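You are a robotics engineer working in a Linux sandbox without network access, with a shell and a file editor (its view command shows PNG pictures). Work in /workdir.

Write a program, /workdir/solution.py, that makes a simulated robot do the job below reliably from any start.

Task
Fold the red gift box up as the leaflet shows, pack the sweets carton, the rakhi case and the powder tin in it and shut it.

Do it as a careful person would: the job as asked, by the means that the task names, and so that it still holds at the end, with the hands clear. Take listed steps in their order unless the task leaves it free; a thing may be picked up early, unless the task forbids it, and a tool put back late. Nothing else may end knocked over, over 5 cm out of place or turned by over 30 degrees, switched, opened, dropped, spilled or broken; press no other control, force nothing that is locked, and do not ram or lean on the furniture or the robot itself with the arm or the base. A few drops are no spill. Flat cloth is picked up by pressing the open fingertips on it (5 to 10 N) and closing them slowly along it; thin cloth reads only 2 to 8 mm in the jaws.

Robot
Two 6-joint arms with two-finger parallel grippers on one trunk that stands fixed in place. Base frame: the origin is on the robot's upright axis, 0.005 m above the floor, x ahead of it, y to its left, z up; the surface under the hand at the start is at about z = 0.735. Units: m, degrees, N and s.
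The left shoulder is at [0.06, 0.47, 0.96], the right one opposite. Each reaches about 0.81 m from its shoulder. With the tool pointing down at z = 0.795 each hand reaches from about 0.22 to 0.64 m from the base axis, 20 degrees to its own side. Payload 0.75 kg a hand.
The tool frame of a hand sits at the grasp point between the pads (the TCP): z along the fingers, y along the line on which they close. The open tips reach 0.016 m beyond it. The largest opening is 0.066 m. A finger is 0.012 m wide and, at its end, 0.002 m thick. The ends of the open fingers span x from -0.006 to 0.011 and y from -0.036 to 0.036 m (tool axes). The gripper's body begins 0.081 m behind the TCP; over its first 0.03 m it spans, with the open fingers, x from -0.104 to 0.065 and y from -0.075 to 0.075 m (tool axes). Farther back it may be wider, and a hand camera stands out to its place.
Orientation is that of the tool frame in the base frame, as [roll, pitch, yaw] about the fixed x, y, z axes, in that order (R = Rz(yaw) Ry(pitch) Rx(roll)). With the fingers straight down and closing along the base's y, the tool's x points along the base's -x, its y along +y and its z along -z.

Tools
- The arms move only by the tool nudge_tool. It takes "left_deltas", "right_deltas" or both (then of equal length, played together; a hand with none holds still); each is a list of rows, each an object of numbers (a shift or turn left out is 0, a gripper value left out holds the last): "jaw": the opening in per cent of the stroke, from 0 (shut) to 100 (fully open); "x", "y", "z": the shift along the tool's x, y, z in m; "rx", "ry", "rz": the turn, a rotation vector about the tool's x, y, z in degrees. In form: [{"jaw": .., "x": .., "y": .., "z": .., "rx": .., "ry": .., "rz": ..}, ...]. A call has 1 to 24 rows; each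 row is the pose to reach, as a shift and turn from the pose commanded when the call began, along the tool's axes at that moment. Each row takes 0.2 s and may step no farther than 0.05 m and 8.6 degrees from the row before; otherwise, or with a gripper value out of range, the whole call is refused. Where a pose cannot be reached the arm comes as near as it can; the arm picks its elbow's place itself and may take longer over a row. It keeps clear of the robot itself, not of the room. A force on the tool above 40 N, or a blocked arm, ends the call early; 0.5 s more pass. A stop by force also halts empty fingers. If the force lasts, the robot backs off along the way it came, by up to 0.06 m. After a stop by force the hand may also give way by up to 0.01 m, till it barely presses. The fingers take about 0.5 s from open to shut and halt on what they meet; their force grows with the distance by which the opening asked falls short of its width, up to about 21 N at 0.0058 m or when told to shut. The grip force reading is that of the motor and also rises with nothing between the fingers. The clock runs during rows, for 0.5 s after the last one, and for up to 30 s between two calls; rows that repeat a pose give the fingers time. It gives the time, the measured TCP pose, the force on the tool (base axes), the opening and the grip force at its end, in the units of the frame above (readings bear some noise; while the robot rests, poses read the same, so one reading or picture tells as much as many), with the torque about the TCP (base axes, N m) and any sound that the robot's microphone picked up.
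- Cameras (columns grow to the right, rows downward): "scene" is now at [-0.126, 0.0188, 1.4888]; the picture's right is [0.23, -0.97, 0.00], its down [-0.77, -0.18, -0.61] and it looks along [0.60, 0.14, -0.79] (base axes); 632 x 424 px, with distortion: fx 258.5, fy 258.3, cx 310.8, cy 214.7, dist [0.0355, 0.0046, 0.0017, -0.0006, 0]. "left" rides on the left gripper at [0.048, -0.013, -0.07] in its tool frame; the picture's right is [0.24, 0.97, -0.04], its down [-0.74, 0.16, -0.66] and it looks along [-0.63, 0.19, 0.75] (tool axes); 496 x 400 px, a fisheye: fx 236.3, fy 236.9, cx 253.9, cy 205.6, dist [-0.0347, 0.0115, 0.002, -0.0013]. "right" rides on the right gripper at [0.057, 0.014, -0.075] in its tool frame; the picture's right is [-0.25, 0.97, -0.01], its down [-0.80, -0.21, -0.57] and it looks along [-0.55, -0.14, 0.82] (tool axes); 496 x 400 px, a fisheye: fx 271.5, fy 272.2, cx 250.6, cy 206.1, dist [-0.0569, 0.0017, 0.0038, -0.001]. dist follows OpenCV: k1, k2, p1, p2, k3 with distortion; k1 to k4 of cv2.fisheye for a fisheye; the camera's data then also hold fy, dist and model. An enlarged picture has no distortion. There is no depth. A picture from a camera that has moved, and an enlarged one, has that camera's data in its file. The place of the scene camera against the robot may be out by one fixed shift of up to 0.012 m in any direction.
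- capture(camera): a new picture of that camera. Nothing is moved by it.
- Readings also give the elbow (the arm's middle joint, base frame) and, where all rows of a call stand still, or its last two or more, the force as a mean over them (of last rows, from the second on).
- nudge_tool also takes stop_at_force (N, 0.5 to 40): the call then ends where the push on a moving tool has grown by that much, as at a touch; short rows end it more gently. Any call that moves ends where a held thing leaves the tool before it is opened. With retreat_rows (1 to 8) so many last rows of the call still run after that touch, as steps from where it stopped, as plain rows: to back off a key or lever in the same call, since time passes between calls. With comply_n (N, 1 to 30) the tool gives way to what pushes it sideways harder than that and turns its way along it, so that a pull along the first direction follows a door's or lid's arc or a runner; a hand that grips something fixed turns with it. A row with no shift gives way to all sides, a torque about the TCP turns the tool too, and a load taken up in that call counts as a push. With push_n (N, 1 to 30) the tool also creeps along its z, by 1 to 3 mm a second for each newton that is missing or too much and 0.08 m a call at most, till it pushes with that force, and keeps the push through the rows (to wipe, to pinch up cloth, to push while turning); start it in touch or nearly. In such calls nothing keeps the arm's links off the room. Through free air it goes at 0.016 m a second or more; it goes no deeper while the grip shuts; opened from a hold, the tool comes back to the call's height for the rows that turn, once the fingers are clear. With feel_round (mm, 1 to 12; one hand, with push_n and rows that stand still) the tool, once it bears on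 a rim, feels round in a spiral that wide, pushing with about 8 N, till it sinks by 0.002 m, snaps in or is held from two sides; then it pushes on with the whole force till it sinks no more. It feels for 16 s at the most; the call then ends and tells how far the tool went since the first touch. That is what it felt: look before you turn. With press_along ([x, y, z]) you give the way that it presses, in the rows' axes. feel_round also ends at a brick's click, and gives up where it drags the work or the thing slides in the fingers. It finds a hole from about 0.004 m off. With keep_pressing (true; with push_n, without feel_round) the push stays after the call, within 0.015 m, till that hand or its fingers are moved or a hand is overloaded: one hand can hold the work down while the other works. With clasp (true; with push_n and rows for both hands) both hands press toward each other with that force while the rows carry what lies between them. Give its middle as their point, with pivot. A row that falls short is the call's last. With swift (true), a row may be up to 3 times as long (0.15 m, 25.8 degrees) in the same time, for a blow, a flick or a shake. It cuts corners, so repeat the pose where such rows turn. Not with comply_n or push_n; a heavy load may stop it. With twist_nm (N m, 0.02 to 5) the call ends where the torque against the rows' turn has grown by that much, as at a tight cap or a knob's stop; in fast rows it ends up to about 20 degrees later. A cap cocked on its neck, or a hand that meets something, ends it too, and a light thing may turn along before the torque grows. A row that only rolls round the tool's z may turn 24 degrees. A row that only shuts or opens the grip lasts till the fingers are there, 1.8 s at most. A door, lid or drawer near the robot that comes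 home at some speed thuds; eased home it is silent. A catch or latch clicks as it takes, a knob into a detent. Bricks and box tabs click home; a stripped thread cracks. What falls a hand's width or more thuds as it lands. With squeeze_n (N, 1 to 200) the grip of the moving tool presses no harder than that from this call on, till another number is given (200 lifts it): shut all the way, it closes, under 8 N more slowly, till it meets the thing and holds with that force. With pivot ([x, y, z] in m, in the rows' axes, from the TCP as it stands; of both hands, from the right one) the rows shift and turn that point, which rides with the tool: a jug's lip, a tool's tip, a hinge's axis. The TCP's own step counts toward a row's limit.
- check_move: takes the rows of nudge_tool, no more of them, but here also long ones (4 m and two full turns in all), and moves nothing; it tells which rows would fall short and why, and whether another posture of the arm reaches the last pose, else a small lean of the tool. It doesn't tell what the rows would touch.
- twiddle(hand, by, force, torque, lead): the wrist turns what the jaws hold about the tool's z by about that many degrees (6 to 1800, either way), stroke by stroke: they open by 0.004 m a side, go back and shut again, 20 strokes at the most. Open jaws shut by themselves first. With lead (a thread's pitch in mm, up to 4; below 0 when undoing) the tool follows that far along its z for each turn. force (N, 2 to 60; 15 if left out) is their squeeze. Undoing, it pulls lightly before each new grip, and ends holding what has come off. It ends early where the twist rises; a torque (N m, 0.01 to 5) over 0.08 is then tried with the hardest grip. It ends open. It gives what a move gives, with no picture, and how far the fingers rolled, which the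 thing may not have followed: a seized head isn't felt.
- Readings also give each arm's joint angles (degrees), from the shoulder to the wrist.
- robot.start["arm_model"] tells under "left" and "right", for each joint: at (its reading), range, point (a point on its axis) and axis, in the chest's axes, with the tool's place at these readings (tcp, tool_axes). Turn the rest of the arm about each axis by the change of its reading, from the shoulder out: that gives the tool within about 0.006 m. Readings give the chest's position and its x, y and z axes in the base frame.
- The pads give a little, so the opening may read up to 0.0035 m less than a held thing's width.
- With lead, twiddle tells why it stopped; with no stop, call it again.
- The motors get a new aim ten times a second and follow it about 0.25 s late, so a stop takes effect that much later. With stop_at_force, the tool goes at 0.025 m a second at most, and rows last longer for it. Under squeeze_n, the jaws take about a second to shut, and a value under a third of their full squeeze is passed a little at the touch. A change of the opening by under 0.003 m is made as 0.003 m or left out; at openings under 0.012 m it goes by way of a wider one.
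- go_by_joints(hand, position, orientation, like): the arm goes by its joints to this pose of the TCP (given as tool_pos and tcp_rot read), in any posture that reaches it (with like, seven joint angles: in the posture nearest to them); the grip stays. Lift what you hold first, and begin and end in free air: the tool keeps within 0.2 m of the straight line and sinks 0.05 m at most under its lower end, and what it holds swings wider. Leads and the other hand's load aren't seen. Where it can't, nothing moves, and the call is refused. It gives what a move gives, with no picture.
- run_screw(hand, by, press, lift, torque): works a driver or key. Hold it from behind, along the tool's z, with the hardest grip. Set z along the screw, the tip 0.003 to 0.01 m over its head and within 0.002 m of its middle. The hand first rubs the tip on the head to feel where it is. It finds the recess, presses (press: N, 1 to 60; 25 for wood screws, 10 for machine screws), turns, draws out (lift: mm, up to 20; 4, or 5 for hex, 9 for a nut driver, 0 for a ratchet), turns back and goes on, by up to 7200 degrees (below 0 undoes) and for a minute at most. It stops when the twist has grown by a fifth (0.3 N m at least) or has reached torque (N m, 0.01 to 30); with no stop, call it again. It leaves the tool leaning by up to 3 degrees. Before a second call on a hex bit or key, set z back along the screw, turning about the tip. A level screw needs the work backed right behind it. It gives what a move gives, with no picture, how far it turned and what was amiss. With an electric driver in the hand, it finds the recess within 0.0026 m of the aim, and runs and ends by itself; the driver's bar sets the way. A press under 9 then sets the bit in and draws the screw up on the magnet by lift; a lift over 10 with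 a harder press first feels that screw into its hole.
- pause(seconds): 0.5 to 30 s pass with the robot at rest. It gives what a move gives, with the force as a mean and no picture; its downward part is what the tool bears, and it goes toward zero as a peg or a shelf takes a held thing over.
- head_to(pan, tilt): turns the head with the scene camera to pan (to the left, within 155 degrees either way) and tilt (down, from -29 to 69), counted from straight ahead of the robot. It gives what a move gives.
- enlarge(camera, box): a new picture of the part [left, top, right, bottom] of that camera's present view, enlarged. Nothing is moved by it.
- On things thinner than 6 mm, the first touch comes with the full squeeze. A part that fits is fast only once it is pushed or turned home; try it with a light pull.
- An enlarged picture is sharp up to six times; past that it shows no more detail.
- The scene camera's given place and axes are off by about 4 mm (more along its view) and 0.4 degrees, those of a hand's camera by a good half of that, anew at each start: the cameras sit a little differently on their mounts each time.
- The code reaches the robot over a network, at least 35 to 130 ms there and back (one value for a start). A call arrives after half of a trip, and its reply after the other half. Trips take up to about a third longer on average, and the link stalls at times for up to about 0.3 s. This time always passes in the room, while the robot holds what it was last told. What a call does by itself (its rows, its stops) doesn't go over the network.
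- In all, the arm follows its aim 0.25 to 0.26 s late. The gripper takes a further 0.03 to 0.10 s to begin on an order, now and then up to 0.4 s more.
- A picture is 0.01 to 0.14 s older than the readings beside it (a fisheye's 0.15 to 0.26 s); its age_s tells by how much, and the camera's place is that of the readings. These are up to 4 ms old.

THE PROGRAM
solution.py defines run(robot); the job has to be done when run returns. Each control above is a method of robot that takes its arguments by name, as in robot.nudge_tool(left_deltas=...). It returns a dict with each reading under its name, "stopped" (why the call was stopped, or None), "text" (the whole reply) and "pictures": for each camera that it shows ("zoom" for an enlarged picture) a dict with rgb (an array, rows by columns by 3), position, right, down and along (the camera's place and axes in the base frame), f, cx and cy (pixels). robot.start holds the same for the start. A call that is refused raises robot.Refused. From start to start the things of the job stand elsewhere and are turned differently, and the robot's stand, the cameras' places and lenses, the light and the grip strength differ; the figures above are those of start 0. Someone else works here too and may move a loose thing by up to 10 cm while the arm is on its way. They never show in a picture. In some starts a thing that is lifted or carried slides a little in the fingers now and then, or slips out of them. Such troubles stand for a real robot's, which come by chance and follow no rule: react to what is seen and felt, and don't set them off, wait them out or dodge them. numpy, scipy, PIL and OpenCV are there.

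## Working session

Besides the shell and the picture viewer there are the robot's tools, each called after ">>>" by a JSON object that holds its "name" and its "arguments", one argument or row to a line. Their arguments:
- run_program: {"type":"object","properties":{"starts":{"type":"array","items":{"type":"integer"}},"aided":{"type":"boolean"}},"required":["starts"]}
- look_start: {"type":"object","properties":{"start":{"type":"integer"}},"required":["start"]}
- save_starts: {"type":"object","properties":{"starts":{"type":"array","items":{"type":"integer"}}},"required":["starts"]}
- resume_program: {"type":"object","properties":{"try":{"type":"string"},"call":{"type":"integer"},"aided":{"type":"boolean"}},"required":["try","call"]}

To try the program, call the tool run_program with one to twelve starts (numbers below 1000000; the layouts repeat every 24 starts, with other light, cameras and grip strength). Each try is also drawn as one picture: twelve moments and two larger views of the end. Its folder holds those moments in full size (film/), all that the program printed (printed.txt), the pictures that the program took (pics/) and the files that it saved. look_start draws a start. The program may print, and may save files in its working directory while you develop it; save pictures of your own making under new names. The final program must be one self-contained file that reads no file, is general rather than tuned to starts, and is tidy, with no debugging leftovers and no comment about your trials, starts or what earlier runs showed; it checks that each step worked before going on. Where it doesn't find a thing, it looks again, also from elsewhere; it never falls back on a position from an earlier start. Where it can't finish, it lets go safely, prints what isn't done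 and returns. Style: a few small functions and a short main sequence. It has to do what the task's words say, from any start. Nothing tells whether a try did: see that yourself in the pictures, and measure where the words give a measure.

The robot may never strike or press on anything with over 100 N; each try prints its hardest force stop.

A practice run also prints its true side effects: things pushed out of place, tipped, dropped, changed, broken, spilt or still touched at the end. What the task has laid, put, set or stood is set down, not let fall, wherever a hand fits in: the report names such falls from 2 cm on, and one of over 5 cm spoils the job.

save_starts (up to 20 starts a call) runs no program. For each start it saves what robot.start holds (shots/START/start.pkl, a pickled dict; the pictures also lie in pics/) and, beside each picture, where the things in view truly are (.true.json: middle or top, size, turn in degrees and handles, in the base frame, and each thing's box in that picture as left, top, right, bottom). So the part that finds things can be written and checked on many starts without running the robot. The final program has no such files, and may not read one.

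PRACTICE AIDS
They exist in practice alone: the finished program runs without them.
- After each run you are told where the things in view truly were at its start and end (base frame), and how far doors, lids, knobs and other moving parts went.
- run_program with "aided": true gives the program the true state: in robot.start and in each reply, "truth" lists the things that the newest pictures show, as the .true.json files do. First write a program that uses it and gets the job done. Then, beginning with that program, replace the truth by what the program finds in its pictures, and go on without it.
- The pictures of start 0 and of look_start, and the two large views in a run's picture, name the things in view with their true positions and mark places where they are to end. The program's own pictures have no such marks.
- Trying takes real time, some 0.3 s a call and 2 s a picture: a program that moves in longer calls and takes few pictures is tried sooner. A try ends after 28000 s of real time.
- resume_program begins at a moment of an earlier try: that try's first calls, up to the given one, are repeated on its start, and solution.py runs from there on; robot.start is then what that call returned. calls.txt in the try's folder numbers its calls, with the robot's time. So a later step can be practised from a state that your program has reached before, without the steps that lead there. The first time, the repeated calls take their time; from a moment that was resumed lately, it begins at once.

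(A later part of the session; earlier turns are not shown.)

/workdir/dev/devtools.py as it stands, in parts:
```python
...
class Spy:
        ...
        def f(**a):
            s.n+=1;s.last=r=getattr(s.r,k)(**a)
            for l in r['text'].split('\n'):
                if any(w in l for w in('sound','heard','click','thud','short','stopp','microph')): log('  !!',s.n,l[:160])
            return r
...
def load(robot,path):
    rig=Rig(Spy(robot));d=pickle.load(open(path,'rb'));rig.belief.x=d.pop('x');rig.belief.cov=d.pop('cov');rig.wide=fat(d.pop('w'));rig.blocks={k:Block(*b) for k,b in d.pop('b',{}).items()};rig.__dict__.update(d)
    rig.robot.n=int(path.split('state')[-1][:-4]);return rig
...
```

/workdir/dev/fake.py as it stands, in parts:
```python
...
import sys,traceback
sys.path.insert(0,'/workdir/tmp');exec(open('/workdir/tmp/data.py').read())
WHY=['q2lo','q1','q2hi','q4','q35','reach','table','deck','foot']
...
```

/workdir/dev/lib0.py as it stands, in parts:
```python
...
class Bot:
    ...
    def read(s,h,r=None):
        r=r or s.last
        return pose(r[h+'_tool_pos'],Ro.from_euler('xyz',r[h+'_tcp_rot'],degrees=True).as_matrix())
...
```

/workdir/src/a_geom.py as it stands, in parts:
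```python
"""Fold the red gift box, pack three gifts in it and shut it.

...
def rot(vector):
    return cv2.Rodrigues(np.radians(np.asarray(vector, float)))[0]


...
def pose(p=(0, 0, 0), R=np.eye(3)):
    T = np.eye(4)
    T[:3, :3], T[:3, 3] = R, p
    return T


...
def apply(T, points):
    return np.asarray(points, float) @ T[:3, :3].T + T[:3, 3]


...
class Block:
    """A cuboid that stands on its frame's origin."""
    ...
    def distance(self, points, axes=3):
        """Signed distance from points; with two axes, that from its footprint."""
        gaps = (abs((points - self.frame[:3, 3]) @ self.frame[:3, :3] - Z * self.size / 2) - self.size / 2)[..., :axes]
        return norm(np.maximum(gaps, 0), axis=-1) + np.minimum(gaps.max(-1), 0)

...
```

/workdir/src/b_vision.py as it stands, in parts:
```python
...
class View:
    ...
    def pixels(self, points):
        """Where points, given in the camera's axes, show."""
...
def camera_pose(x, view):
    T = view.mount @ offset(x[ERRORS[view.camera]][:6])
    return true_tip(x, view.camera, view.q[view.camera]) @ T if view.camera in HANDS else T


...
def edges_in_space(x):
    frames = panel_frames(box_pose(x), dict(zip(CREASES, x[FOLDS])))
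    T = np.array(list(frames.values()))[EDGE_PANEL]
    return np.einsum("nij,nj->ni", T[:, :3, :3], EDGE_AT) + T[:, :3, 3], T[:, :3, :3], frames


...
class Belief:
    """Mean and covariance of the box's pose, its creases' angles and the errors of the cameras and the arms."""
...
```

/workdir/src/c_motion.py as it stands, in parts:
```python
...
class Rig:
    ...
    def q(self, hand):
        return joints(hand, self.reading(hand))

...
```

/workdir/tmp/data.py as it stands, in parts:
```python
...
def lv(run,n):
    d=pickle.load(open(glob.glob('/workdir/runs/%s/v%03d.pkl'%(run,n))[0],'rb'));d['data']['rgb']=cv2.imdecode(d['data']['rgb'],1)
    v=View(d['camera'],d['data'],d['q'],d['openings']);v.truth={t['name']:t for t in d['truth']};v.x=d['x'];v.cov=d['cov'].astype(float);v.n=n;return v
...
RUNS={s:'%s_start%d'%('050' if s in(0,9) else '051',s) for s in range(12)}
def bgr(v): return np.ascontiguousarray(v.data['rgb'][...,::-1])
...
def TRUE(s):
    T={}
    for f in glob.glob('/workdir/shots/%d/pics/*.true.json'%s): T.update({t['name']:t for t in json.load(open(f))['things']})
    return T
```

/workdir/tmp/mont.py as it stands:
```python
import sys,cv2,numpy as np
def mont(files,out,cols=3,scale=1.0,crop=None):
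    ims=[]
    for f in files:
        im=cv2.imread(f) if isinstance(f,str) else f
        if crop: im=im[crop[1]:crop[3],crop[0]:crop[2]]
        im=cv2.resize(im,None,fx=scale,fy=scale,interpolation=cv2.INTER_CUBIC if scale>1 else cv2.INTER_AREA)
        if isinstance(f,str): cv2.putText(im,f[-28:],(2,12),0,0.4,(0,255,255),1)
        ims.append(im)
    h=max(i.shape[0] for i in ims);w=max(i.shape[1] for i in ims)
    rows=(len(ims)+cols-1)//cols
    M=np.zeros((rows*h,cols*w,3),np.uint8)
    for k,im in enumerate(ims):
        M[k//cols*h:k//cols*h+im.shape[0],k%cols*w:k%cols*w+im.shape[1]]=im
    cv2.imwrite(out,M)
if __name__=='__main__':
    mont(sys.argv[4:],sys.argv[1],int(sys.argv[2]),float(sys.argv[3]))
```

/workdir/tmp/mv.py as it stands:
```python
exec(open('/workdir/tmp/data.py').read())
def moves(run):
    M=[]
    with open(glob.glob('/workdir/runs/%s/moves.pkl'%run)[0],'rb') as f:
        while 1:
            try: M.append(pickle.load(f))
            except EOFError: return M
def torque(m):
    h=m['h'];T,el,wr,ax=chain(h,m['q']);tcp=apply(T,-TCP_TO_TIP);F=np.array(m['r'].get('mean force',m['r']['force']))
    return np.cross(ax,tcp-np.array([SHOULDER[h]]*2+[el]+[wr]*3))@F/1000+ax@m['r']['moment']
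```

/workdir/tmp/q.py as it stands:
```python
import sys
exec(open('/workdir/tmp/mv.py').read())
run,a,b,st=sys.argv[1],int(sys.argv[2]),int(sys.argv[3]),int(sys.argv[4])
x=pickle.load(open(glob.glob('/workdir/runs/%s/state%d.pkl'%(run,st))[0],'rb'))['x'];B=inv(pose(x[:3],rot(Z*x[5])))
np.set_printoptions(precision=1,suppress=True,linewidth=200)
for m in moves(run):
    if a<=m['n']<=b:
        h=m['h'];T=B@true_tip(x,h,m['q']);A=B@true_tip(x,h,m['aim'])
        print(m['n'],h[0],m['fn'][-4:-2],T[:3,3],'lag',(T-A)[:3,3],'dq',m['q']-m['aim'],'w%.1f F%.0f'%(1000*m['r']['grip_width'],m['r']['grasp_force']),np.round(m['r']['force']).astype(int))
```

```bash
cd /workdir && ./lg 082_start8 | sed -n '/next step 2/,/ 285 /p' | cut -c1-200; python3 tmp/q.py 082_start8 265 274 264; ./lg 082_start10 | sed -n '/next step 6/,/next step 7/p;/next step 8/,$p' | cut -c1-200; python3 tmp/q.py 082_start10 396 401 399; python3 tmp/q.py 082_start10 640 648 642; python3 tmp/q.py 082_start10 680 688 682; ./lg 082_start3 | sed -n '/ 67 /,/ 100 /p' | head -12| cut -c1-200;  python3 tmp/q.py 082_start3 68 79 67; ls runs/082_start10/pics | tail -5
```

```text
== saved 201 next step 2 t=324
== saved 222 next step 3 t=367
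 look 225 0.8 [ 389.6 -193.5 -16.4] (389, -194, 748, -16, 0) fbe -0/-6.0
 look 233 0.63 [ 389.9 -193.9 -16.3] (390, -194, 748, -16, 0) fbe -0/-6.0
 grip bend r 0 [ 98.9 119.5 31.3] [ 97.8 119.6 31.4] w1.1 F17.3 [2 0 2]
 wait [63.6 36.3 30.7] [64.5 35.6 30.7] w1.1 F17.1 [13 9 -4]
 239 peak {fs 90, ffe 143} (390, -194, 748, -16, 0)
 look 244 0.79 [ 389.8 -194. -16.4] (390, -194, 749, -16, 0) ffe 88/84.8 fbe -0/-6.0
 look 248 0.7 [ 389.7 -193.9 -16.4] (390, -194, 748, -16, 0) fbe -0/-6.0
 grip bend r 0 [-96.2 119.4 31.5] [-94.9 119.4 31.6] w1.3 F15.7 [-2 -6 2]
 wait [-60.8 35.5 31.3] [-61.8 34.7 31.3] w1.3 F15.3 [-5 -9 3]
 254 peak {ns 90, nfe 142} (389, -194, 748, -16, 0)
 look 259 0.71 [ 389.6 -193.7 -16.5] (389, -194, 748, -16, 0) fbe -0/-6.0 nfe 85/84.4
== saved 261 next step 4 t=451
 look 264 0.71 [ 388.8 -193.2 -16.5] (389, -193, 748, -16, 0) fbe -0/-6.0
 grip take_inner_wall r 0 [-96. -21.5 22.5] [-95.2 -21.5 22.6] w0.8 F32.4 [1 1 8]
 grip take_inner_wall l 0 [-28.5 155.2 76. ] [-28.5 155.2 76. ] w0.0 F25.7 [ 4 -1 2]
MISHAP the left hand missed the inner wall [lock_front, raise_front, take_inner_wall, require]
== saved 273 mishap t=475
 look 282 0.64 [ 386.6 -193.5 -16.6] (387, -194, 749, -17, 1) fbe -0/-5.9
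 look 285 0.7 [ 386.7 -193.5 -16.7] (387, -194, 749, -17, 1) ffe 90/84.6 fbe -0/-5.9
265 r ['take_inner_wall', 'follow'] [-97.  -21.3  23.7] lag [-2.9 -1.3 -1.9] dq [ 0.2  0.2  0.   0.5  0.2 -0.7] w36.1 F0 [1 1 4]
266 r ['take_inner_wall', 'grip2'] [-95.6 -21.5  22.6] lag [-1.5 -1.5 -3. ] dq [ 0.1  0.3  0.3  0.1 -0.4  0.1] w0.8 F32 [1 1 8]
267 r ['take_inner_wall', 'follow'] [-62.8 -18.3 107.7] lag [-2.4  1.7 -1.8] dq [ 0.2  0.4 -0.1  0.4  0.  -1. ] w0.8 F33 [-8 -7 -1]
268 l ['take_inner_wall', 'travel'] [-32.8 217.6  72.6] lag [-0.7 -2.4  3.7] dq [-0.3 -0.6  0.5 -0.2 -0.3 -0.5] w55.9 F0 [-10   7   6]
269 l ['take_inner_wall', 'follow'] [-26.  163.2  74.2] lag [6.1 3.2 5.4] dq [ 0.6 -0.1 -0.7 -0.3  0.2 -1.1] w55.6 F0 [-11  10   7]
270 l ['take_inner_wall', 'follow'] [-28.5 155.2  76.3] lag [-0.7 -1.8 -0.4] dq [-0.2  0.1 -0.2  0.1 -0.1 -0.5] w21.4 F0 [-12   9   3]
271 l ['take_inner_wall', 'grip2'] [-28.5 155.2  76. ] lag [-0.6 -1.8 -0.7] dq [-0.2  0.2 -0.4  0.1 -0.  -0.3] w0.0 F26 [ 4 -1  2]
272 l ['take_inner_wall', 'follow'] [-27.5 216.8 108.6] lag [ 0.3 -0.2  1.8] dq [-0.  -0.1 -0.1 -0.   0.1 -0.5] w49.6 F0 [ 15 -10  -6]
273 r ['take_inner_wall', 'follow'] [-94.8 -22.3  25.7] lag [-0.7 -2.3  0.2] dq [-0.3 -0.2  0.3  0.9  0.1 -0.9] w0.8 F33 [1 1 5]
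274 l ['let_go', 'grip2'] [-29.3 217.5 108.3] lag [-1.4  0.5  1.5] dq [ 0.  -0.3  0.3  0.1  0.2 -0.5] w65.5 F0 [16 -8 -6]
== saved 388 next step 6 t=682
 slide [ 329. -275.] 12
 look 391 0.75 [ 372.8 -185.7 -14.7] (373, -182, 747, -15, 0) 
 grip slide r 0 [91.4 -0.7 24.2] [90.4 -0.7 24.2] w1.0 F33.2 [-3 -2 4]
 look 398 0.7 [ 329.2 -275.3 11.2] (330, -272, 747, 11, 0) 
 !! 400 stopped in row 2 (right hand) the arm was blocked; the commanded pose is now the measured one
MISHAP stopped in row 2 (right hand) the arm was blocked; the commanded pose is now the measured one [crease_lid, raise_back, travel, move, send2, send0, send]
== saved 400 mishap t=705
 !! 402 stopped in row 2 (right hand) the arm was blocked; the commanded pose is now the measured one
 !! 403 stopped in row 3 (right hand) the arm was blocked; the commanded pose is now the measured one
 !! 404 stopped in row 3 (right hand) the arm was blocked; the commanded pose is now the measured one
 !! 405 stopped in row 2 (right hand) the arm was blocked; the commanded pose is now the measured one
 !! 406 stopped in row 3 (right hand) the arm was blocked; the commanded pose is now the measured one
 look 408 0.66 [ 329.2 -275.2 11.2] (330, -272, 747, 11, 0) front 95/? fs 94/91.5 fbe 87/84.2 nbe 85/84.2
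 look 413 0.67 [ 329.2 -275.1 11.2] (330, -272, 747, 11, 0) front 95/89.5
 look 418 0.65 [ 329.1 -275. 11.2] (330, -272, 747, 11, 0) front 95/89.5
 look 428 0.81 [ 328.2 -274.9 11.2] (329, -270, 767, 11, 15) front 95/89.5 back -3/-2.3
 grip raise_back r 0 [ 0.9 -283. 82.7] [ 0.9 -283.6 81.9] w1.0 F26.3 [ 9 -7 0]
 wait [ 0. 8. 196.6] [ 0. 7.1 197.1] w1.0 F25.5 [-6 -8 -2]
 437 peak {back 84, lid 37, flap -1} (329, -273, 747, 11, 0)
 look 442 0.65 [ 328.3 -275.2 11.3] (330, -273, 747, 11, 0) front 95/90.3 back 39/37.7 lid 16/? flap 5/4.6 fs 94/89.7
 look 446 0.62 [ 327.7 -275.3 11.6] (329, -273, 747, 11, 0) front 95/90.3
 grip bend r 0 [ 122.6 -176.5 121.7] [ 122.6 -175.7 122.3] w1.0 F17.8 [12 -2 0]
 wait [ 58.7 -166.5 130.3] [ 58. -167.6 129.6] w1.5 F18.9 [ 2 -2 3]
 452 peak {lid 11, fwing 149} (329, -273, 747, 11, 0)
 look 457 0.59 [ 328.3 -275.1 11.4] (329, -273, 747, 11, 0) front 94/90.3 flap -6/-7.6 fs 94/89.7 fwing 90/88.4
 look 460 0.69 [ 328.3 -275.4 11.2] (329, -273, 747, 11, 0) front 95/90.3 fs 94/89.7
 grip bend r 0 [-122.1 -178.6 116.8] [-122.1 -179.7 116. ] w1.3 F13.7 [-1 1 1]
 wait [ -55.2 -168.4 127.7] [ -55.8 -167.5 128.4] w1.3 F14.4 [-10 2 0]
 466 peak {lid 11, nwing 151} (330, -273, 748, 11, 0)
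 look 471 0.65 [ 328.7 -275.6 11.6] (330, -273, 747, 11, 0) front 95/90.0 lid 12/12.7 flap 3/-4.6 fs 94/89.7 nwing 92/89.7
 look 474 0.67 [ 328.5 -275.5 11.8] (330, -273, 747, 11, 0) front 95/90.0 flap -2/-4.6
 grip bend r 0 [ 20.1 -225.4 161.5] [ 20.1 -226.4 160.6] w1.3 F13.9 [0 0 3]
 wait [ 21.1 -197.2 139.1] [ 21.1 -197.8 140.2] w1.3 F14.5 [-5 -3 3]
 480 peak {lid 18, flap 104} (330, -273, 747, 11, 0)
 look 485 0.63 [ 328.8 -275.5 11.5] (329, -273, 747, 11, 0) front 95/89.8 back 33/? lid 19/16.8 flap 63/61.0
== saved 487 next step 7 t=899
== saved 618 next step 8 t=1104
 slide [ 338.3 -275.4] -5
 look 622 0.67 [ 327.2 -271.3 11.3] (328, -269, 747, 11, 0) front 96/89.5
 grip slide r 0 [88.3 -1.3 24.9] [87.3 -1.3 24.9] w1.0 F33.6 [-3 -1 2]
 look 629 0.69 [ 338. -276.9 -3.8] (338, -275, 747, -4, 0) front 96/89.5
 look 633 0.7 [ 338. -277. -3.9] (338, -275, 747, -4, 0) 
 look 637 0.72 [ 337.9 -276.8 -3.8] (338, -275, 747, -4, 0) front 96/89.5
 . r [ 49.1 -235.8 185.5] [ 49.1 -273.3 141.3] w58.0 F0.0 [ 1 -2 4]
 644 {lid 16, flap 61, fwing 88, nwing 90} (338, -275, 748, -4, 1)
 !! 647 stopped in row 3 (right hand) the force on the tool passed its limit at 40 N (the readings are from after the stop); the commanded pose is now the measured one
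MISHAP stopped in row 3 (right hand) the force on the tool passed its limit at 40 N (the readings are from after the stop); the commanded pose is now the measured one [shut, tuck, follow, move, send2,
== saved 647 mishap t=1158
 look 656 0.77 [ 346.5 -265.1 3.3] (347, -263, 747, 3, 0) back 36/37.0 flap 72/70.3 nfe 94/? nwing 87/89.6
 look 659 0.74 [ 346.4 -265.1 3.3] (347, -263, 747, 3, 0) inner 93/87.1
 slide [ 342.4 -275.4] -3
 look 663 0.7 [ 346.4 -265.1 3.3] (347, -263, 747, 3, 0) front 97/89.5 inner 93/87.1 nfe 95/89.6
 grip slide r 0 [89.9 0.5 24.4] [88.9 0.5 24.3] w1.0 F33.2 [4 2 3]
 look 670 0.67 [ 342.9 -276.4 -2.6] (343, -274, 747, -3, 0) front 97/89.5 inner 93/87.1 nfe 95/89.6
 look 674 0.79 [ 342.9 -276.5 -2.6] (343, -274, 747, -3, 0) rim 93/92.1 inner 93/87.1
 look 678 0.74 [ 342.8 -276.4 -2.6] (343, -274, 747, -3, 0) front 96/89.5 nfe 95/89.6
 . r [ 50.6 -214.2 194.3] [ 50.7 -251.6 149.9] w58.0 F0.1 [ 1 -2 4]
 685 {back 37, lid 18, flap 70, fwing 87, nwing 90} (343, -274, 747, -3, 0)
 !! 687 stopped in row 21 (right hand) the force on the tool passed its limit at 44 N (the readings are from after the stop); the commanded pose is now the measured on
MISHAP stopped in row 21 (right hand) the force on the tool passed its limit at 44 N (the readings are from after the stop); the commanded pose is now the measured one [shut, tuck, follow, move, send2
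== saved 687 mishap t=1242
 688 end {front 90, rim 92, back 90, lid 37, flap 107, fs 91, fbe 90, fwing 86, ns 90, nfe 90, nwing 90} (349, -269, 747, 1, 0)
 look 67 0.69 [ 377.2 -226.1 13.2] (377, -225, 750, 13, 0) ns 35/31.9
 !! 74 stopped in row 16 (right hand) the force on the tool passed its limit at 40 N (the readings are from after the stop); the commanded pose is now the measured on
MISHAP stopped in row 16 (right hand) the force on the tool passed its limit at 40 N (the readings are from after the stop); the commanded pose is now the measured one [rock_s, follow, move, send2, se
== saved 77 mishap t=126
 look 85 0.67 [ 379. -225.4 13.4] (379, -225, 750, 13, 0) 
 wait [-88.8 -48.4 2.7] [-115.2 -48.3 26.8] w35.7 F0.0 [-8 -6 15]
 94 peak {ns 84} (378, -224, 750, 13, 0)
 look 101 0.63 [ 378.9 -224.7 13.5] (378, -224, 750, 13, 0) ns 49/46.9
 wait [-77.6 -0.2 10.5] [-67.9 -0.2 2.2] w12.8 F0.1 [-9 -7 25]
 110 peak {ns 142} (379, -224, 750, 13, 0)
 look 116 0.66 [ 379.6 -224.4 13.3] (379, -224, 750, 13, 0) ns 84/81.9
 slide [ 382.5 -201.2] 0
68 r ['rock_side', 'follow'] [-115.7  -47.7   11.5] lag [-1.5  0.3 -1.2] dq [ 0.   0.   0.4  0.5 -0.7 -0.6] w52.2 F0 [0 0 4]
69 r ['rock_side', 'follow'] [-115.4  -47.3    3.9] lag [-1.2  0.7 -1.8] dq [ 0.   0.2  0.3  0.6 -0.7 -0.7] w52.2 F0 [1 1 4]
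70 r ['rock_side', 'settle'] [-114.5  -48.5    4.7] lag [-0.3 -0.5 -0.9] dq [ 0.   0.2 -0.  -0.3  0.  -0. ] w52.2 F0 [-1  0 -6]
71 r ['rock_side', 'settle'] [-113.7  -48.9    5.4] lag [ 0.5 -0.9 -0.3] dq [ 0.   0.1 -0.  -0.7 -0.   0.7] w52.2 F0 [ 2  2 -8]
72 r ['rock_side', 'settle'] [-113.9  -48.2    5.8] lag [ 0.3 -0.2  0.1] dq [ 0.2  0.  -0.1 -0.7  0.1  1.1] w52.2 F0 [ 5  4 -7]
73 r ['rock_side', 'follow'] [-116.   -48.3    1.1] lag [-1.8 -0.3  0.4] dq [ 0.3 -0.3  0.4 -0.5 -0.2  0.9] w52.0 F0 [-1  1 17]
74 r ['rock_side', 'follow'] [-110.   -48.3    3. ] lag [ -7.4  -0.3 -12.1] dq [  7.5 -22.2  32.1  -7.9 -48.9  10.9] w38.4 F2 [3 2 4]
75 r ['rock_side', 'grip2'] [-110.   -48.2    3.5] lag [0.  0.1 0.5] dq [ 0.  -0.1 -0.  -0.   0.1 -0.1] w43.0 F3 [-1 -1  3]
76 r ['rock_side', 'follow'] [-111.1  -48.1    3.7] lag [ 3.1 -0.1  0.6] dq [-0.3 -0.1 -0.1  0.2 -0.5 -0.6] w53.0 F1 [ 4  2 16]
77 r ['rock_side', 'follow'] [-114.3  -48.1   27.2] lag [-0.1 -0.1 -0.9] dq [-0.1  0.   0.3  0.3 -0.6 -0.5] w52.8 F0 [ 1  0 -8]
78 r ['let_go', 'grip2'] [-114.2  -48.1   27.3] lag [-0.1 -0.1 -0.8] dq [ 0.   0.   0.2 -0.  -0.5 -0.1] w65.8 F0 [ 1  1 -1]
79 r ['let_go', 'withdraw'] [-112.1  -48.7   66.8] lag [-0.3 -0.7 -1.2] dq [-0.1  0.1  0.2  0.  -0.3 -0.3] w65.8 F0 [ 1  1 -8]
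735_left.png
742_zoom.json
742_zoom.png
745_zoom.json
745_zoom.pngTraceback (most recent call last):
  File "/workdir/tmp/q.py", line 4, in <module>
    x=pickle.load(open(glob.glob('/workdir/runs/%s/state%d.pkl'%(run,st))[0],'rb'))['x'];B=inv(pose(x[:3],rot(Z*x[5])))
                       ~~~~~~~~~~~~~~~~~~~~~~~~~~~~~~~~~~~~~~~~~~~~~~~~~~^^^
IndexError: list index out of range
Traceback (most recent call last):
  File "/workdir/tmp/q.py", line 4, in <module>
    x=pickle.load(open(glob.glob('/workdir/runs/%s/state%d.pkl'%(run,st))[0],'rb'))['x'];B=inv(pose(x[:3],rot(Z*x[5])))
                       ~~~~~~~~~~~~~~~~~~~~~~~~~~~~~~~~~~~~~~~~~~~~~~~~~~^^^
IndexError: list index out of range
Traceback (most recent call last):
  File "/workdir/tmp/q.py", line 4, in <module>
    x=pickle.load(open(glob.glob('/workdir/runs/%s/state%d.pkl'%(run,st))[0],'rb'))['x'];B=inv(pose(x[:3],rot(Z*x[5])))
                       ~~~~~~~~~~~~~~~~~~~~~~~~~~~~~~~~~~~~~~~~~~~~~~~~~~^^^
IndexError: list index out of range
```

```bash
cd /workdir && python3 - <<'E'
s=open('tmp/q.py').read()
s=s.replace("run,a,b,st=sys.argv[1],int(sys.argv[2]),int(sys.argv[3]),int(sys.argv[4])","run,a,b=sys.argv[1],int(sys.argv[2]),int(sys.argv[3]);st=max(k for k in (int(f.split('state')[-1][:-4]) for f in glob.glob('/workdir/runs/%s/state*.pkl'%run)) if k<=(a+b)/2)")
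s=s.replace("'dq',m['q']-m['aim']","'q',m['q'].round().astype(int),'dq',m['q']-m['aim']")
open('tmp/q.py','w').write(s)
E
python3 tmp/q.py 082_start10 395 407; python3 tmp/q.py 082_start10 640 648; python3 tmp/q.py 082_start10 680 688; ls runs/082_start10/film runs/082_start8/film; python3 tmp/mont.py tmp/m.png 2 1 runs/082_start10/pics/742_zoom.png runs/082_start10/pics/745_zoom.png runs/082_start10/film/11_*.png runs/082_start8/film/10_*
```

```text
395 r ['slide', 'grip2'] [90.6 -1.2 25.5] lag [ 0.7 -2.7 -0.3] q [ 29  28 106   3  45 108] dq [-0.3  0.   0.  -0.3  0.   0.3] w29.7 F0 [3 2 4]
396 r ['slide', 'withdraw'] [87.7 -0.1 97. ] lag [ 0.7 -1.6  1.3] q [ 29  19 104   3  56 108] dq [-0.3 -0.2 -0.   0.2  0.1 -0.3] w29.7 F0 [ 0 -2 -6]
400 r ['raise_back', 'travel'] [   4.  -362.6  130.4] lag [4.  7.4 0.4] q [-42  42  76  34 109 -57] dq [ 1.4 -0.5  0.5 -0.5 -0.4  0.4] w49.8 F0 [ 1 -1 -1]
401 r ['let_go', 'grip2'] [   4.  -362.6  130.4] lag [ 0.  0. -0.] q [-42  42  76  34 109 -57] dq [-0.  -0.   0.   0.  -0.  -0.1] w65.8 F0 [ 0  0 -1]
402 r ['let_go', 'withdraw'] [   5.5 -363.4  134.4] lag [  0.6  31.7 -19.3] q [-41  42  75  34 110 -57] dq [ 2.3 -3.1  9.9 -0.2 -6.6 -2.4] w65.8 F0 [ 5 -4  1]
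403 r ['let_go', 'withdraw'] [   9.6 -364.9  138.1] lag [  2.8  31.  -19.6] q [-41  43  72  34 112 -56] dq [ 2.7 -2.4  8.8 -0.4 -5.9 -1.5] w65.8 F0 [ 6 -5 -1]
404 r ['let_go', 'withdraw'] [  13.2 -365.8  142.9] lag [  1.4  31.6 -18.4] q [-40  44  70  34 114 -55] dq [ 2.5 -3.1  9.9 -0.4 -6.3 -2.4] w65.8 F0 [ 5 -5  1]
405 r ['let_go', 'withdraw'] [  14.2 -366.7  145.8] lag [ -1.7  31.7 -20.1] q [-40  44  69  34 115 -55] dq [ 2.2 -3.7 11.2 -0.9 -6.9 -2.5] w65.8 F0 [ 2 -2  0]
406 r ['let_go', 'withdraw'] [  16.2 -367.7  149.1] lag [ -1.3  31.6 -19.6] q [-40  45  67  34 116 -55] dq [ 2.3 -2.8 10.1 -0.6 -5.5 -2.5] w65.8 F0 [ 2 -2  2]
640 l ['press', 'settle'] [-76.4  71.3  63.9] lag [-0.4  0.3 -1.6] q [ -76   58   48   12   37 -106] dq [ 0.  -0.   0.3 -0.1 -0.4  0.2] w0.0 F26 [-2 10  0]
641 l ['press', 'settle'] [-76.7  70.8  66.3] lag [-0.7 -0.2  0.8] q [ -76   59   47   12   38 -106] dq [-0.1  0.1 -0.4 -0.1  0.5  0.2] w0.0 F26 [-4 19  3]
642 l ['press', 'follow'] [-77.4  72.1  55. ] lag [-1.4  1.1  1.5] q [ -76   59   48   13   37 -107] dq [-0.1 -0.4  0.3  0.   0.4 -0. ] w0.0 F25 [-1  8 11]
643 r ['tuck', 'follow'] [  49.1 -254.5  163.4] lag [-0.9 -0.9  0.2] q [-38  17 110  43  88 -49] dq [-0.  -0.1 -0.1 -0.4  0.2  0.2] w58.0 F0 [ 1 -2  4]
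647 r ['tuck', 'follow'] [ 66.5   9.7 112. ] lag [ 16.5 -27.3  33.2] q [ 27  15 108   7  55  31] dq [  1.   -2.5  -5.6 -16.2  10.1  14.5] w57.3 F1 [11  5 -1]
648 r ['let_go', 'grip2'] [ 66.3   9.9 112.2] lag [-0.2  0.2  0.2] q [ 27  15 108   7  55  30] dq [-0.1 -0.   0.   0.3  0.  -0.2] w66.0 F0 [ 5  3 -3]
680 l ['press', 'settle'] [-75.9  72.1  62.4] lag [ 0.1  1.1 -3.1] q [ -76   59   46   13   38 -108] dq [ 0.   0.2  0.1  0.1  0.  -0.1] w0.0 F26 [-6 21  1]
681 l ['press', 'settle'] [-75.8  71.1  67.1] lag [0.2 0.1 1.6] q [ -76   59   46   13   39 -108] dq [-0.  -0.1 -0.3  0.   0.4  0.1] w0.0 F26 [ 2 -7 -6]
682 l ['press', 'settle'] [-75.6  70.3  67.6] lag [ 0.4 -0.7  2.1] q [ -76   59   46   13   39 -108] dq [ 0.   0.  -0.4 -0.   0.3  0. ] w0.0 F26 [ 2 -9 -1]
683 l ['press', 'follow'] [-75.5  71.7  55.2] lag [0.5 0.7 1.7] q [ -75   60   47   14   37 -108] dq [ 0.1 -0.5  0.7  0.1 -0.4 -0.2] w0.0 F26 [ 3 -9 10]
684 r ['tuck', 'follow'] [  50.7 -232.9  172.1] lag [ 0.7 -0.9 -1.1] q [-34  16 110  45  88 -47] dq [ 0.   0.2 -0.2 -0.2 -0.1 -0. ] w58.0 F0 [ 1 -2  4]
687 r ['tuck', 'follow'] [ 62.4  14.4 129.6] lag [ 12.4 -22.6  50.8] q [ 25  12 108  14  55  24] dq [-1.  -5.6 -4.1 -9.2  9.5  8.9] w58.3 F1 [8 4 3]
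runs/082_start10/film:
00_0s.png
01_47s.png
02_77s.png
03_128s.png
04_185s.png
05_294s.png
06_414s.png
07_618s.png
08_735s.png
09_911s.png
10_1011s.png
11_1242s.png

runs/082_start8/film:
00_0s.png
01_21s.png
02_50s.png
03_74s.png
04_97s.png
05_126s.png
06_175s.png
07_224s.png
08_292s.png
09_364s.png
10_519s.png
11_580s.png
```

View /workdir/tmp/m.png

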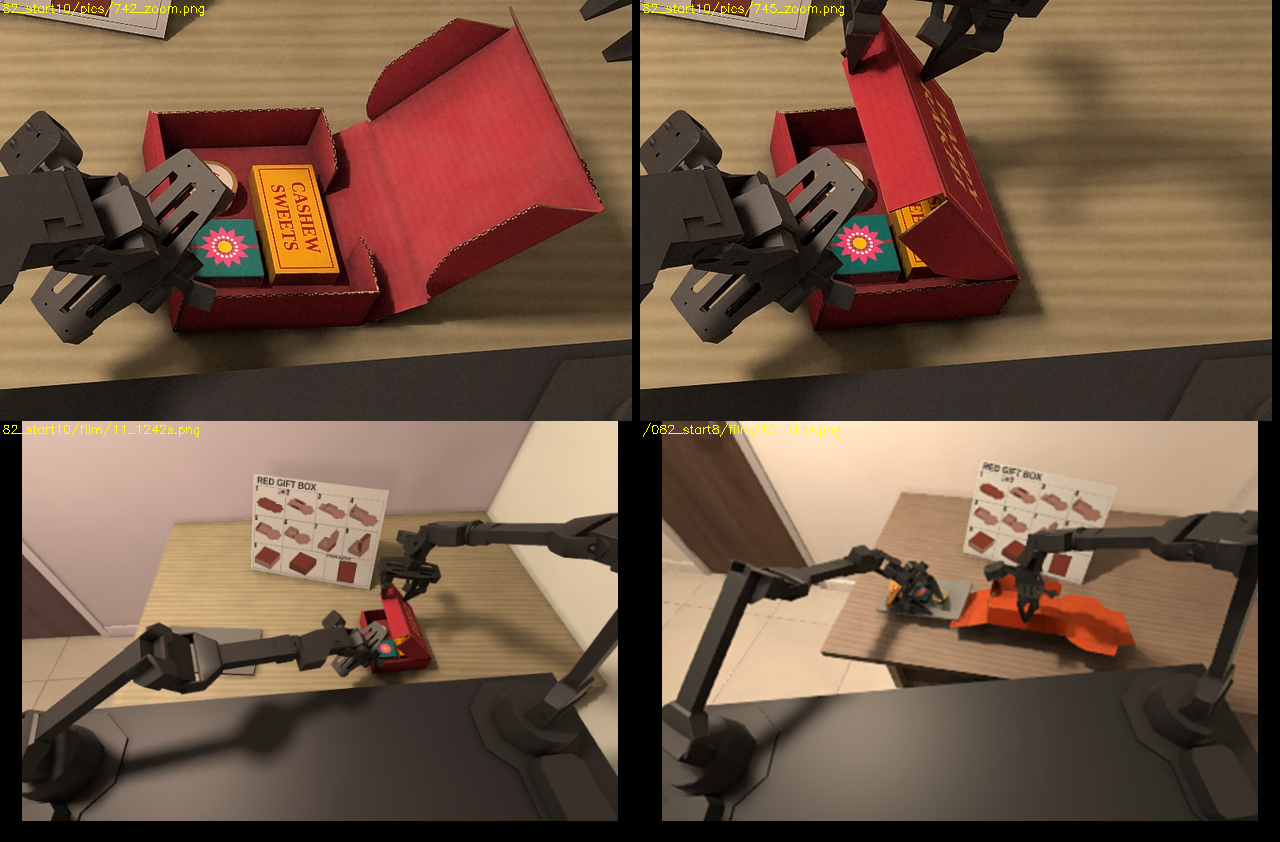

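```bash
cd /workdir && cat tmp/data.py | head -30; cat > tmp/tt.py <<'E'
import sys,glob,pickle
run=sys.argv[1];names=sys.argv[3:];last=None;out=[]
for f in sorted(glob.glob('/workdir/runs/%s/v*.pkl'%run)):
    n=int(f[-7:-4])
    if n<int(sys.argv[2]): continue
    t={t['name'][13:]:t.get('now') for t in pickle.load(open(f,'rb'))['truth']}
    v=[t.get(k) for k in names]
    if None in v: continue
    if last is None or max(abs(a-b) for a,b in zip(v,last))>0.35: out.append('%d:%s'%(n,'/'.join('%.1f'%a for a in v)));last=v
print(run,' '.join(out))
E
for r in 082_start10:300 082_start3:300 082_start4:300 081_start9:390 073_start6:280; do python3 tmp/tt.py ${r%:*} ${r#*:} "left side" "right side"; grep -E "saved.*next|slide \[" -A1 runs/${r%:*}/log.txt | grep -oE "saved [0-9]+ next step [0-9]|slide|look [0-9]+" | tr '\n' ' ' | sed 's/saved//g;s/next step/S/g;s/look//g'; echo; done
```

```text
import glob,os
os.chdir('/workdir/tmp')
exec(''.join(open(f).read() for f in sorted(glob.glob('/workdir/src/*.py'))))
import pickle,time,sys
from mont import mont
np.set_printoptions(precision=1,suppress=True,linewidth=200)
log=print
def lv(run,n):
    d=pickle.load(open(glob.glob('/workdir/runs/%s/v%03d.pkl'%(run,n))[0],'rb'));d['data']['rgb']=cv2.imdecode(d['data']['rgb'],1)
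    v=View(d['camera'],d['data'],d['q'],d['openings']);v.truth={t['name']:t for t in d['truth']};v.x=d['x'];v.cov=d['cov'].astype(float);v.n=n;return v
def allv(run): return [lv(run,int(os.path.basename(f)[1:-4])) for f in sorted(glob.glob('/workdir/runs/%s/v*.pkl'%run))]
RUNS={s:'%s_start%d'%('050' if s in(0,9) else '051',s) for s in range(12)}
def bgr(v): return np.ascontiguousarray(v.data['rgb'][...,::-1])
def overlay(x,v):
    im=bgr(v);i,px,n,o=visible_edges(x,v)
    for p,k in zip(px,o): cv2.circle(im,(int(round(p[0])),int(round(p[1]))),1,(255,0,0) if k else (0,255,0),-1)
    return im
import json
def TRUE(s):
    T={}
    for f in glob.glob('/workdir/shots/%d/pics/*.true.json'%s): T.update({t['name']:t for t in json.load(open(f))['things']})
    return T
082_start10 300:82.9/82.2 310:82.6/81.8 318:83.7/84.3 330:88.1/88.1 339:88.7/88.6 344:89.4/89.4 372:90.0/89.5 397:91.5/89.4 437:89.7/89.5 629:91.5/89.5
 33 S 1  36  212 S 2 slide  216  244 S 3  247  283 S 4  286  350 S 5  354  388 S 6 slide  391  487 S 7  488  618 S 8 slide  622 slide  663 
082_start3 302:83.7/81.7 309:85.3/81.7 325:83.9/83.5 338:88.1/88.1 347:88.6/88.6 352:89.3/89.3 381:90.6/89.3 395:90.6/90.4 406:91.5/90.4 431:89.8/89.6 604:90.8/89.4
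 33 S 1  37 slide  119  211 S 2  233 S 3  236  269 S 4  272 slide  303  358 S 5  362  397 S 6 slide  400  481 S 7  482  590 S 8 slide  594  632 S 9 
082_start4 303:83.4/84.2 318:84.6/84.1 345:88.1/88.1 354:89.4/89.4 410:90.8/89.2 432:89.6/89.3 619:90.3/89.3
 33 S 1  37 slide  121  207 S 2 slide  211  239 S 3  242  277 S 4  280 slide  312  361 S 5  365  401 S 6 slide  404  481 S 7  482  606 S 8 slide  609  647 S 9 
081_start9 391:88.2/88.2 400:89.6/89.6 428:90.7/89.6 454:91.5/89.5 478:89.8/89.6 621:90.6/89.6
 32 S 1  36 slide  97  183 S 2 slide  187  238 S 3 slide  241  287 S 4  290 slide  320 slide  356  407 S 5  411  445 S 6 slide  448  527 S 7  528  608 S 8 slide  612  647 S 9 
073_start6 283:77.2/77.2 312:80.0/80.0 319:82.4/79.9 340:87.8/87.8 347:88.2/88.2 353:88.6/88.6 358:89.3/89.3 375:89.8/89.3 393:89.2/89.3 397:90.0/89.3 423:91.5/89.2 448:89.6/89.3
 32 S 1  35  162 S 2 slide  165  193 S 3  196  232 S 4  235 slide  313  366 S 5 slide  369  414 S 6 slide  417  496 S 7  497  653 S 8  657  682 S 9 
```

```bash
cd /workdir && cat > tmp/t.py <<'E'
exec(open('/workdir/tmp/data.py').read())
ims=[]
for s in range(12):
    fs=sorted(glob.glob('/workdir/runs/%s/v*.pkl'%RUNS[s]));v=lv(RUNS[s],int(fs[0][-7:-4]));x=lv(RUNS[s],int(fs[-1][-7:-4])).x
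    im=bgr(v)
    for y,c in((-700,(0,255,0)),(-800,(0,255,255)),(-900,(0,0,255)),(600,(0,255,0))):
        p=v.pixels(apply(inv(camera_pose(x,v)),[(xx,y,x[2]) for xx in range(200,601,100)]))
        for a in p: cv2.circle(im,tuple(int(k) for k in a),3,c,-1)
    cv2.putText(im,str(s),(10,30),0,1,(0,255,255),2);ims.append(cv2.resize(im[30:330],None,fx=.75,fy=.75,interpolation=cv2.INTER_AREA))
cv2.imwrite('/workdir/tmp/m.png',np.vstack([np.hstack(ims[i:i+3]) for i in range(0,12,3)]))
E
python3 tmp/t.py
```

```text
(no output)
```

View /workdir/tmp/m.png

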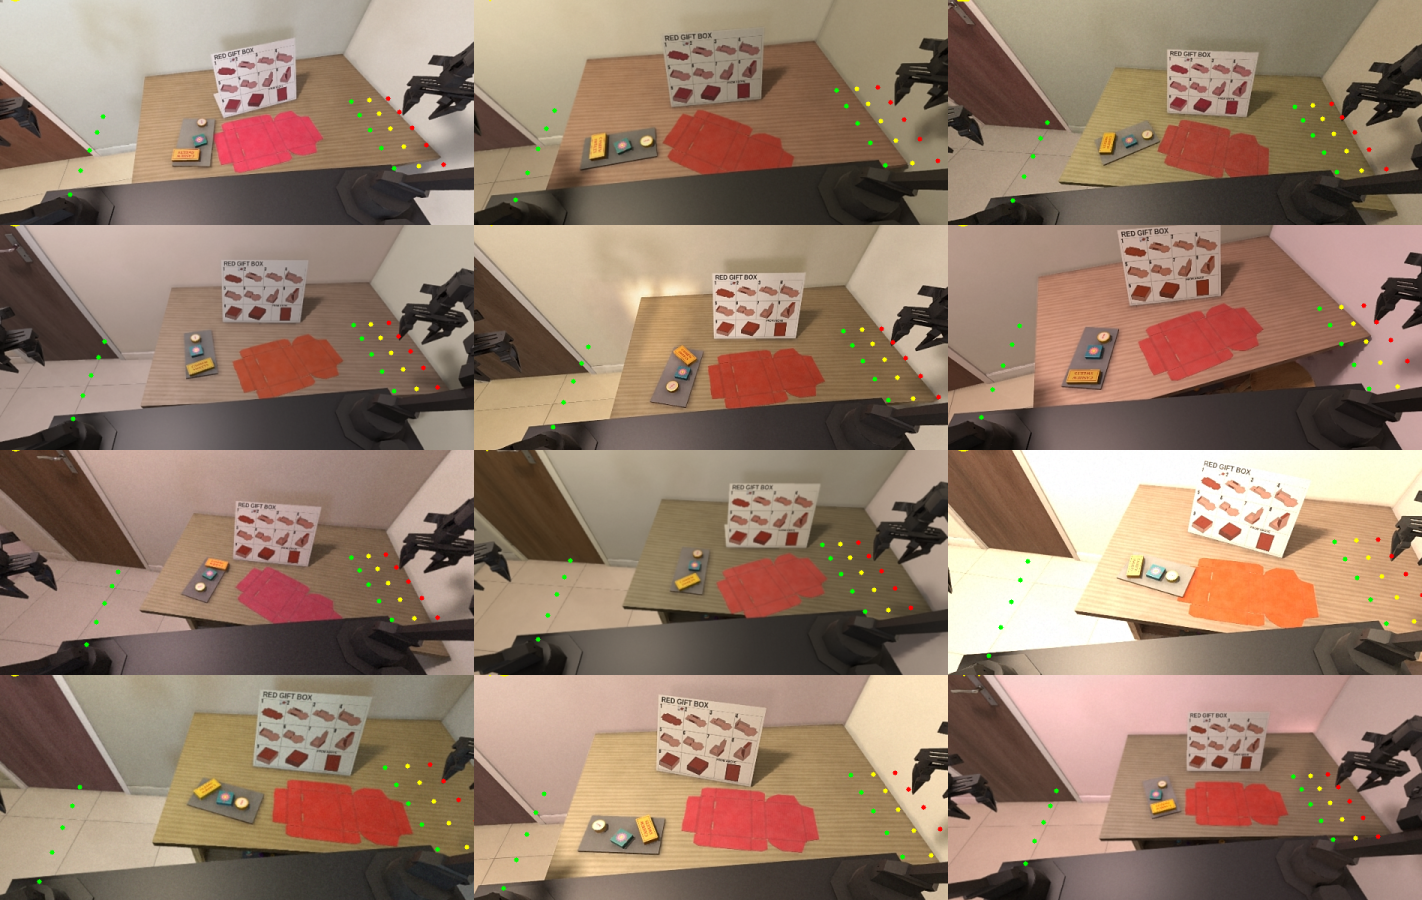

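```bash
cd /workdir && cat src/b_wares.py; cat > tmp/t.py <<'E'
exec(open('/workdir/tmp/data.py').read())
for run in sorted(glob.glob('/workdir/runs/*_start8'))+sorted(glob.glob('/workdir/runs/0[78]*_start[1479]*')):
    out=[];last=None
    for f in sorted(glob.glob(run+'/v*.pkl')):
        t={t['name']:t for t in pickle.load(open(f,'rb'))['truth']}
        if 'small project board' in t and 'red gift box' in t:
            v=np.array([[*(1000*np.array(t[k]['centre'])),t[k]['yaw']] for k in('small project board','red gift box')]).round().astype(int)
            if last is None or abs(v-last)[0].max()>3: out.append('%s%s%s'%(f[-7:-4],v[0],v[1]));last=v
    if out:print(run[-11:],*out,'end',v[0],v[1])
for s in range(12):
    T=TRUE(s);b=T.get('small project board');g=T['red gift box']
    if b:
        B=Block(pose(1000*np.array(b['centre']),rot(Z*b['yaw'])),1000*np.array(b['size']));x=Belief().x;x[:3]=1000*np.array(g['centre']);x[5]=g['yaw']+180
        print(s,B.size,b.get('tilt'),round(1000*(b['centre'][2]-g['centre'][2]),1),B.distance(edges_in_space(x)[0],2).min().round())
E
python3 tmp/t.py
```

```text
# A kind of thing is known by the outline of its top, inside which a weighted sum of red, green and blue is the higher.
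Kind = namedtuple("Kind", "sizes height symmetry tint cell enough")
GIFTS = {"sweets carton": Kind([(103, 49), (110, 52), (117, 55)], 20, 180, (0, 1, -1), 2, 0.6),
         "rakhi case": Kind([(52, 52), (57, 57)], 18, 90, (-1, 0.7, 0.3), 2, 0.6),
         "powder tin": Kind([(45, 45), (49, 49)], 19, 0, (-0.3, 0, 1), 2, 0.8)}
BOARD = Kind(list(product((266, 280, 294), (141, 151, 161))), 9, 180, (-1.5, -0.5, 2.4), 3, 0.45)
TIN_LABEL = 0.82
LEAFLET, LEAFLET_LEAN = np.array([120, 424, 400]), 30


def tint_at(x, view, kind, points):
    """The measure by which a kind of top stands out; a glossy one may also glare white."""
    rgb = colours_at(x, view, points)
    return rgb @ kind.tint + 2 * np.maximum(rgb.min(-1) - 215, 0)


def outline(kind, size):
    """Points round a top, or round the pale label on a round one, and their inward normals."""
    if not kind.symmetry:
        out = np.array([rot(Z * angle)[0] for angle in range(0, 360, 6)])
        return out * size[0] / 2 * TIN_LABEL, -out
    corners = np.array([(1, 1, 0), (-1, 1, 0), (-1, -1, 0), (1, -1, 0), (1, 1, 0)]) * [*size[:2], 0] / 2
    rows = np.array([(a + unit(b - a) * t, np.cross(Z, unit(b - a)))
                     for a, b in zip(corners, corners[1:]) for t in np.arange(2, norm(b - a) - 1, 2)])
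    return rows[:, 0], rows[:, 1]


def match_outline(tint, cell, shapes, turns):
    """Where on a map one of some outlines best follows its steps: score, shift from the middle, turn and number of the outline."""
    slope = np.nan_to_num(np.dstack(np.gradient(cv2.GaussianBlur(tint.astype(np.float32), (3, 3), 0))))
    slope /= norm(slope, axis=2, keepdims=True) + 5
    half = int(max(norm(points, axis=1).max() for points, _ in shapes) / cell) + 1
    matches = []
    for (k, (points, normals)), turn in product(enumerate(shapes), turns):
        template, R = np.zeros((2 * half + 1, 2 * half + 1, 2), np.float32), rot(Z * turn)[:2]
        np.add.at(template, tuple(np.round(R @ points.T / cell + half).astype(int)), normals @ R.T / len(points))
        _, score, _, (j, i) = cv2.minMaxLoc(cv2.matchTemplate(slope, template, cv2.TM_CCORR))
        matches.append((score, [(i + half - len(tint) // 2) * cell, (j + half - len(tint) // 2) * cell, 0], turn, k))
    return max(matches)


def map_points(centre, reach, cell):
    steps = np.arange(-(reach // cell), reach // cell + 1) * cell
    return centre + grid(steps, steps)


def spot(x, view, kind, foot, reach):
    """The likeliest place of a thing near a point of the surface that it stands on."""
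    points = map_points(foot + Z * kind.height, reach + int(norm(kind.sizes[-1]) / 2), kind.cell)
    _, shift, turn, k = match_outline(tint_at(x, view, kind, points), kind.cell,
                                      [outline(kind, size) for size in kind.sizes], range(0, kind.symmetry or 1, 3))
    return Block(pose(foot + shift, rot(Z * turn)), [*kind.sizes[k], kind.height])


def refine(x, view, kind, block):
    """A block moved and scaled to fit a view, and the share of its outline that shows there."""
    points, normals = outline(kind, block.size)

    def changed(change):
        scale = 1 + change[3] / block.size[0]
        return Block(block.frame @ pose([*change[:2], 0], rot(Z * change[2] * bool(kind.symmetry))), block.size * [scale, scale, 1])

    def steps(change, gap):
        new = changed(change)
        rings = points * new.size / block.size + Z * kind.height + np.multiply.outer([gap, -gap], normals)
        return np.subtract(*tint_at(x, view, kind, apply(new.frame, rings)))

    def misfit(change, gaps):
        return -sum((s / (abs(s) + 20)).mean() for s in (steps(change, gap) for gap in gaps)) + (change[3] / 30) ** 2

    change = np.zeros(4)
    for gaps in (4, 2), (2, 0.7):
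        change = minimize(misfit, change, (gaps,), "Nelder-Mead",
                          options={"initial_simplex": change + gaps[1] * np.eye(5, 4), "xatol": 0.05, "fatol": 1e-3}).x
    return changed(change), (steps(change, 1.5) > 10).mean()


def find_leaflet(x, view):
    """The leaflet, a pale board that stands behind the box, as a block that leans back from its foot; or None."""
    centre, cell = np.array([680, x[1], x[2]]), 3
    rgb = colours_at(x, view, map_points(centre, 450, cell))
    pale = 200 * rgb[..., 2] / (rgb.max(-1) + 1)
    pale[cv2.dilate(np.uint8(redness(rgb) > view.red), np.ones((3, 3))) > 0] = np.nan
    foot = grid([0], np.arange(-LEAFLET[1] / 2, LEAFLET[1] / 2, 2))[0]
    score, shift, turn, _ = match_outline(pale, cell, [(foot, foot * 0 + X)], np.arange(-45, 45, 1.5))
    frame = pose(centre + shift, rot(Z * turn) @ rot(Y * LEAFLET_LEAN)) @ pose(X * LEAFLET[0] / 2)
    return Block(frame, LEAFLET + 20 * Y) if score > 0.3 else None

/051_start8 027[491  72 753 -25][ 395 -198  748  165] end [491  72 753 -25] [ 395 -198  748  165]
/066_start8 178[490  71 752 -25][ 368 -259  748 -176] end [490  71 752 -25] [ 380 -260  749  172]
/082_start8 205[491  72 753 -25][ 389 -194  748  164] 324[500  63 753 -21][ 385 -200  751  160] end [500  63 753 -21] [ 385 -200  751  160]
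/071_start9 183[480   7 750 -25][ 357 -326  746 -175] end [480   7 750 -25] [ 372 -263  746  170]
/072_start9 335[480   7 750 -25][ 372 -262  746  170] end [480   7 750 -25] [ 370 -267  747  170]
/073_start7 182[498  11 743  78][ 366 -249  740 -180] end [498  11 743  78] [ 322 -265  740 -168]
/073_start9 199[480   7 750 -25][ 344 -322  746 -179] end [480   7 750 -25] [ 369 -262  746  171]
/081_start1 004[366 289 747   6][356 -74 744 150] end [366 289 747   6] [ 372 -213  744  173]
/081_start7 203[498  11 743  78][ 365 -255  740 -171] end [498  11 743  78] [ 369 -250  741 -169]
/081_start9 197[480   7 750 -25][ 346 -321  746  178] end [480   6 750 -25] [ 354 -257  746 -168]
082_start10 004[372 255 751 173][ 421 -148  747  169] end [372 255 751 173] [ 347 -263  747 -177]
/082_start4 222[ 399  146  750 -105][ 382 -209  747 -177] end [ 399  146  750 -105] [ 316 -271  747 -169]
0 [162. 267.  10.] 1 5.0 -3.0
1 [142. 276.   9.] 0 3.0 26.0
2 [156. 271.   9.] 0 4.0 5.0
3 [141. 279.   9.] 0 3.0 74.0
4 [151. 301.   8.] 0 3.0 40.0
5 [141. 279.   8.] 0 3.0 91.0
6 [143. 278.   9.] 0 4.0 92.0
8 [148. 274.   9.] 0 5.0 -38.0
9 [154. 271.  10.] 0 4.0 42.0
10 [154. 279.   9.] 0 4.0 67.0
11 [146. 261.   9.] 0 4.0 20.0
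```

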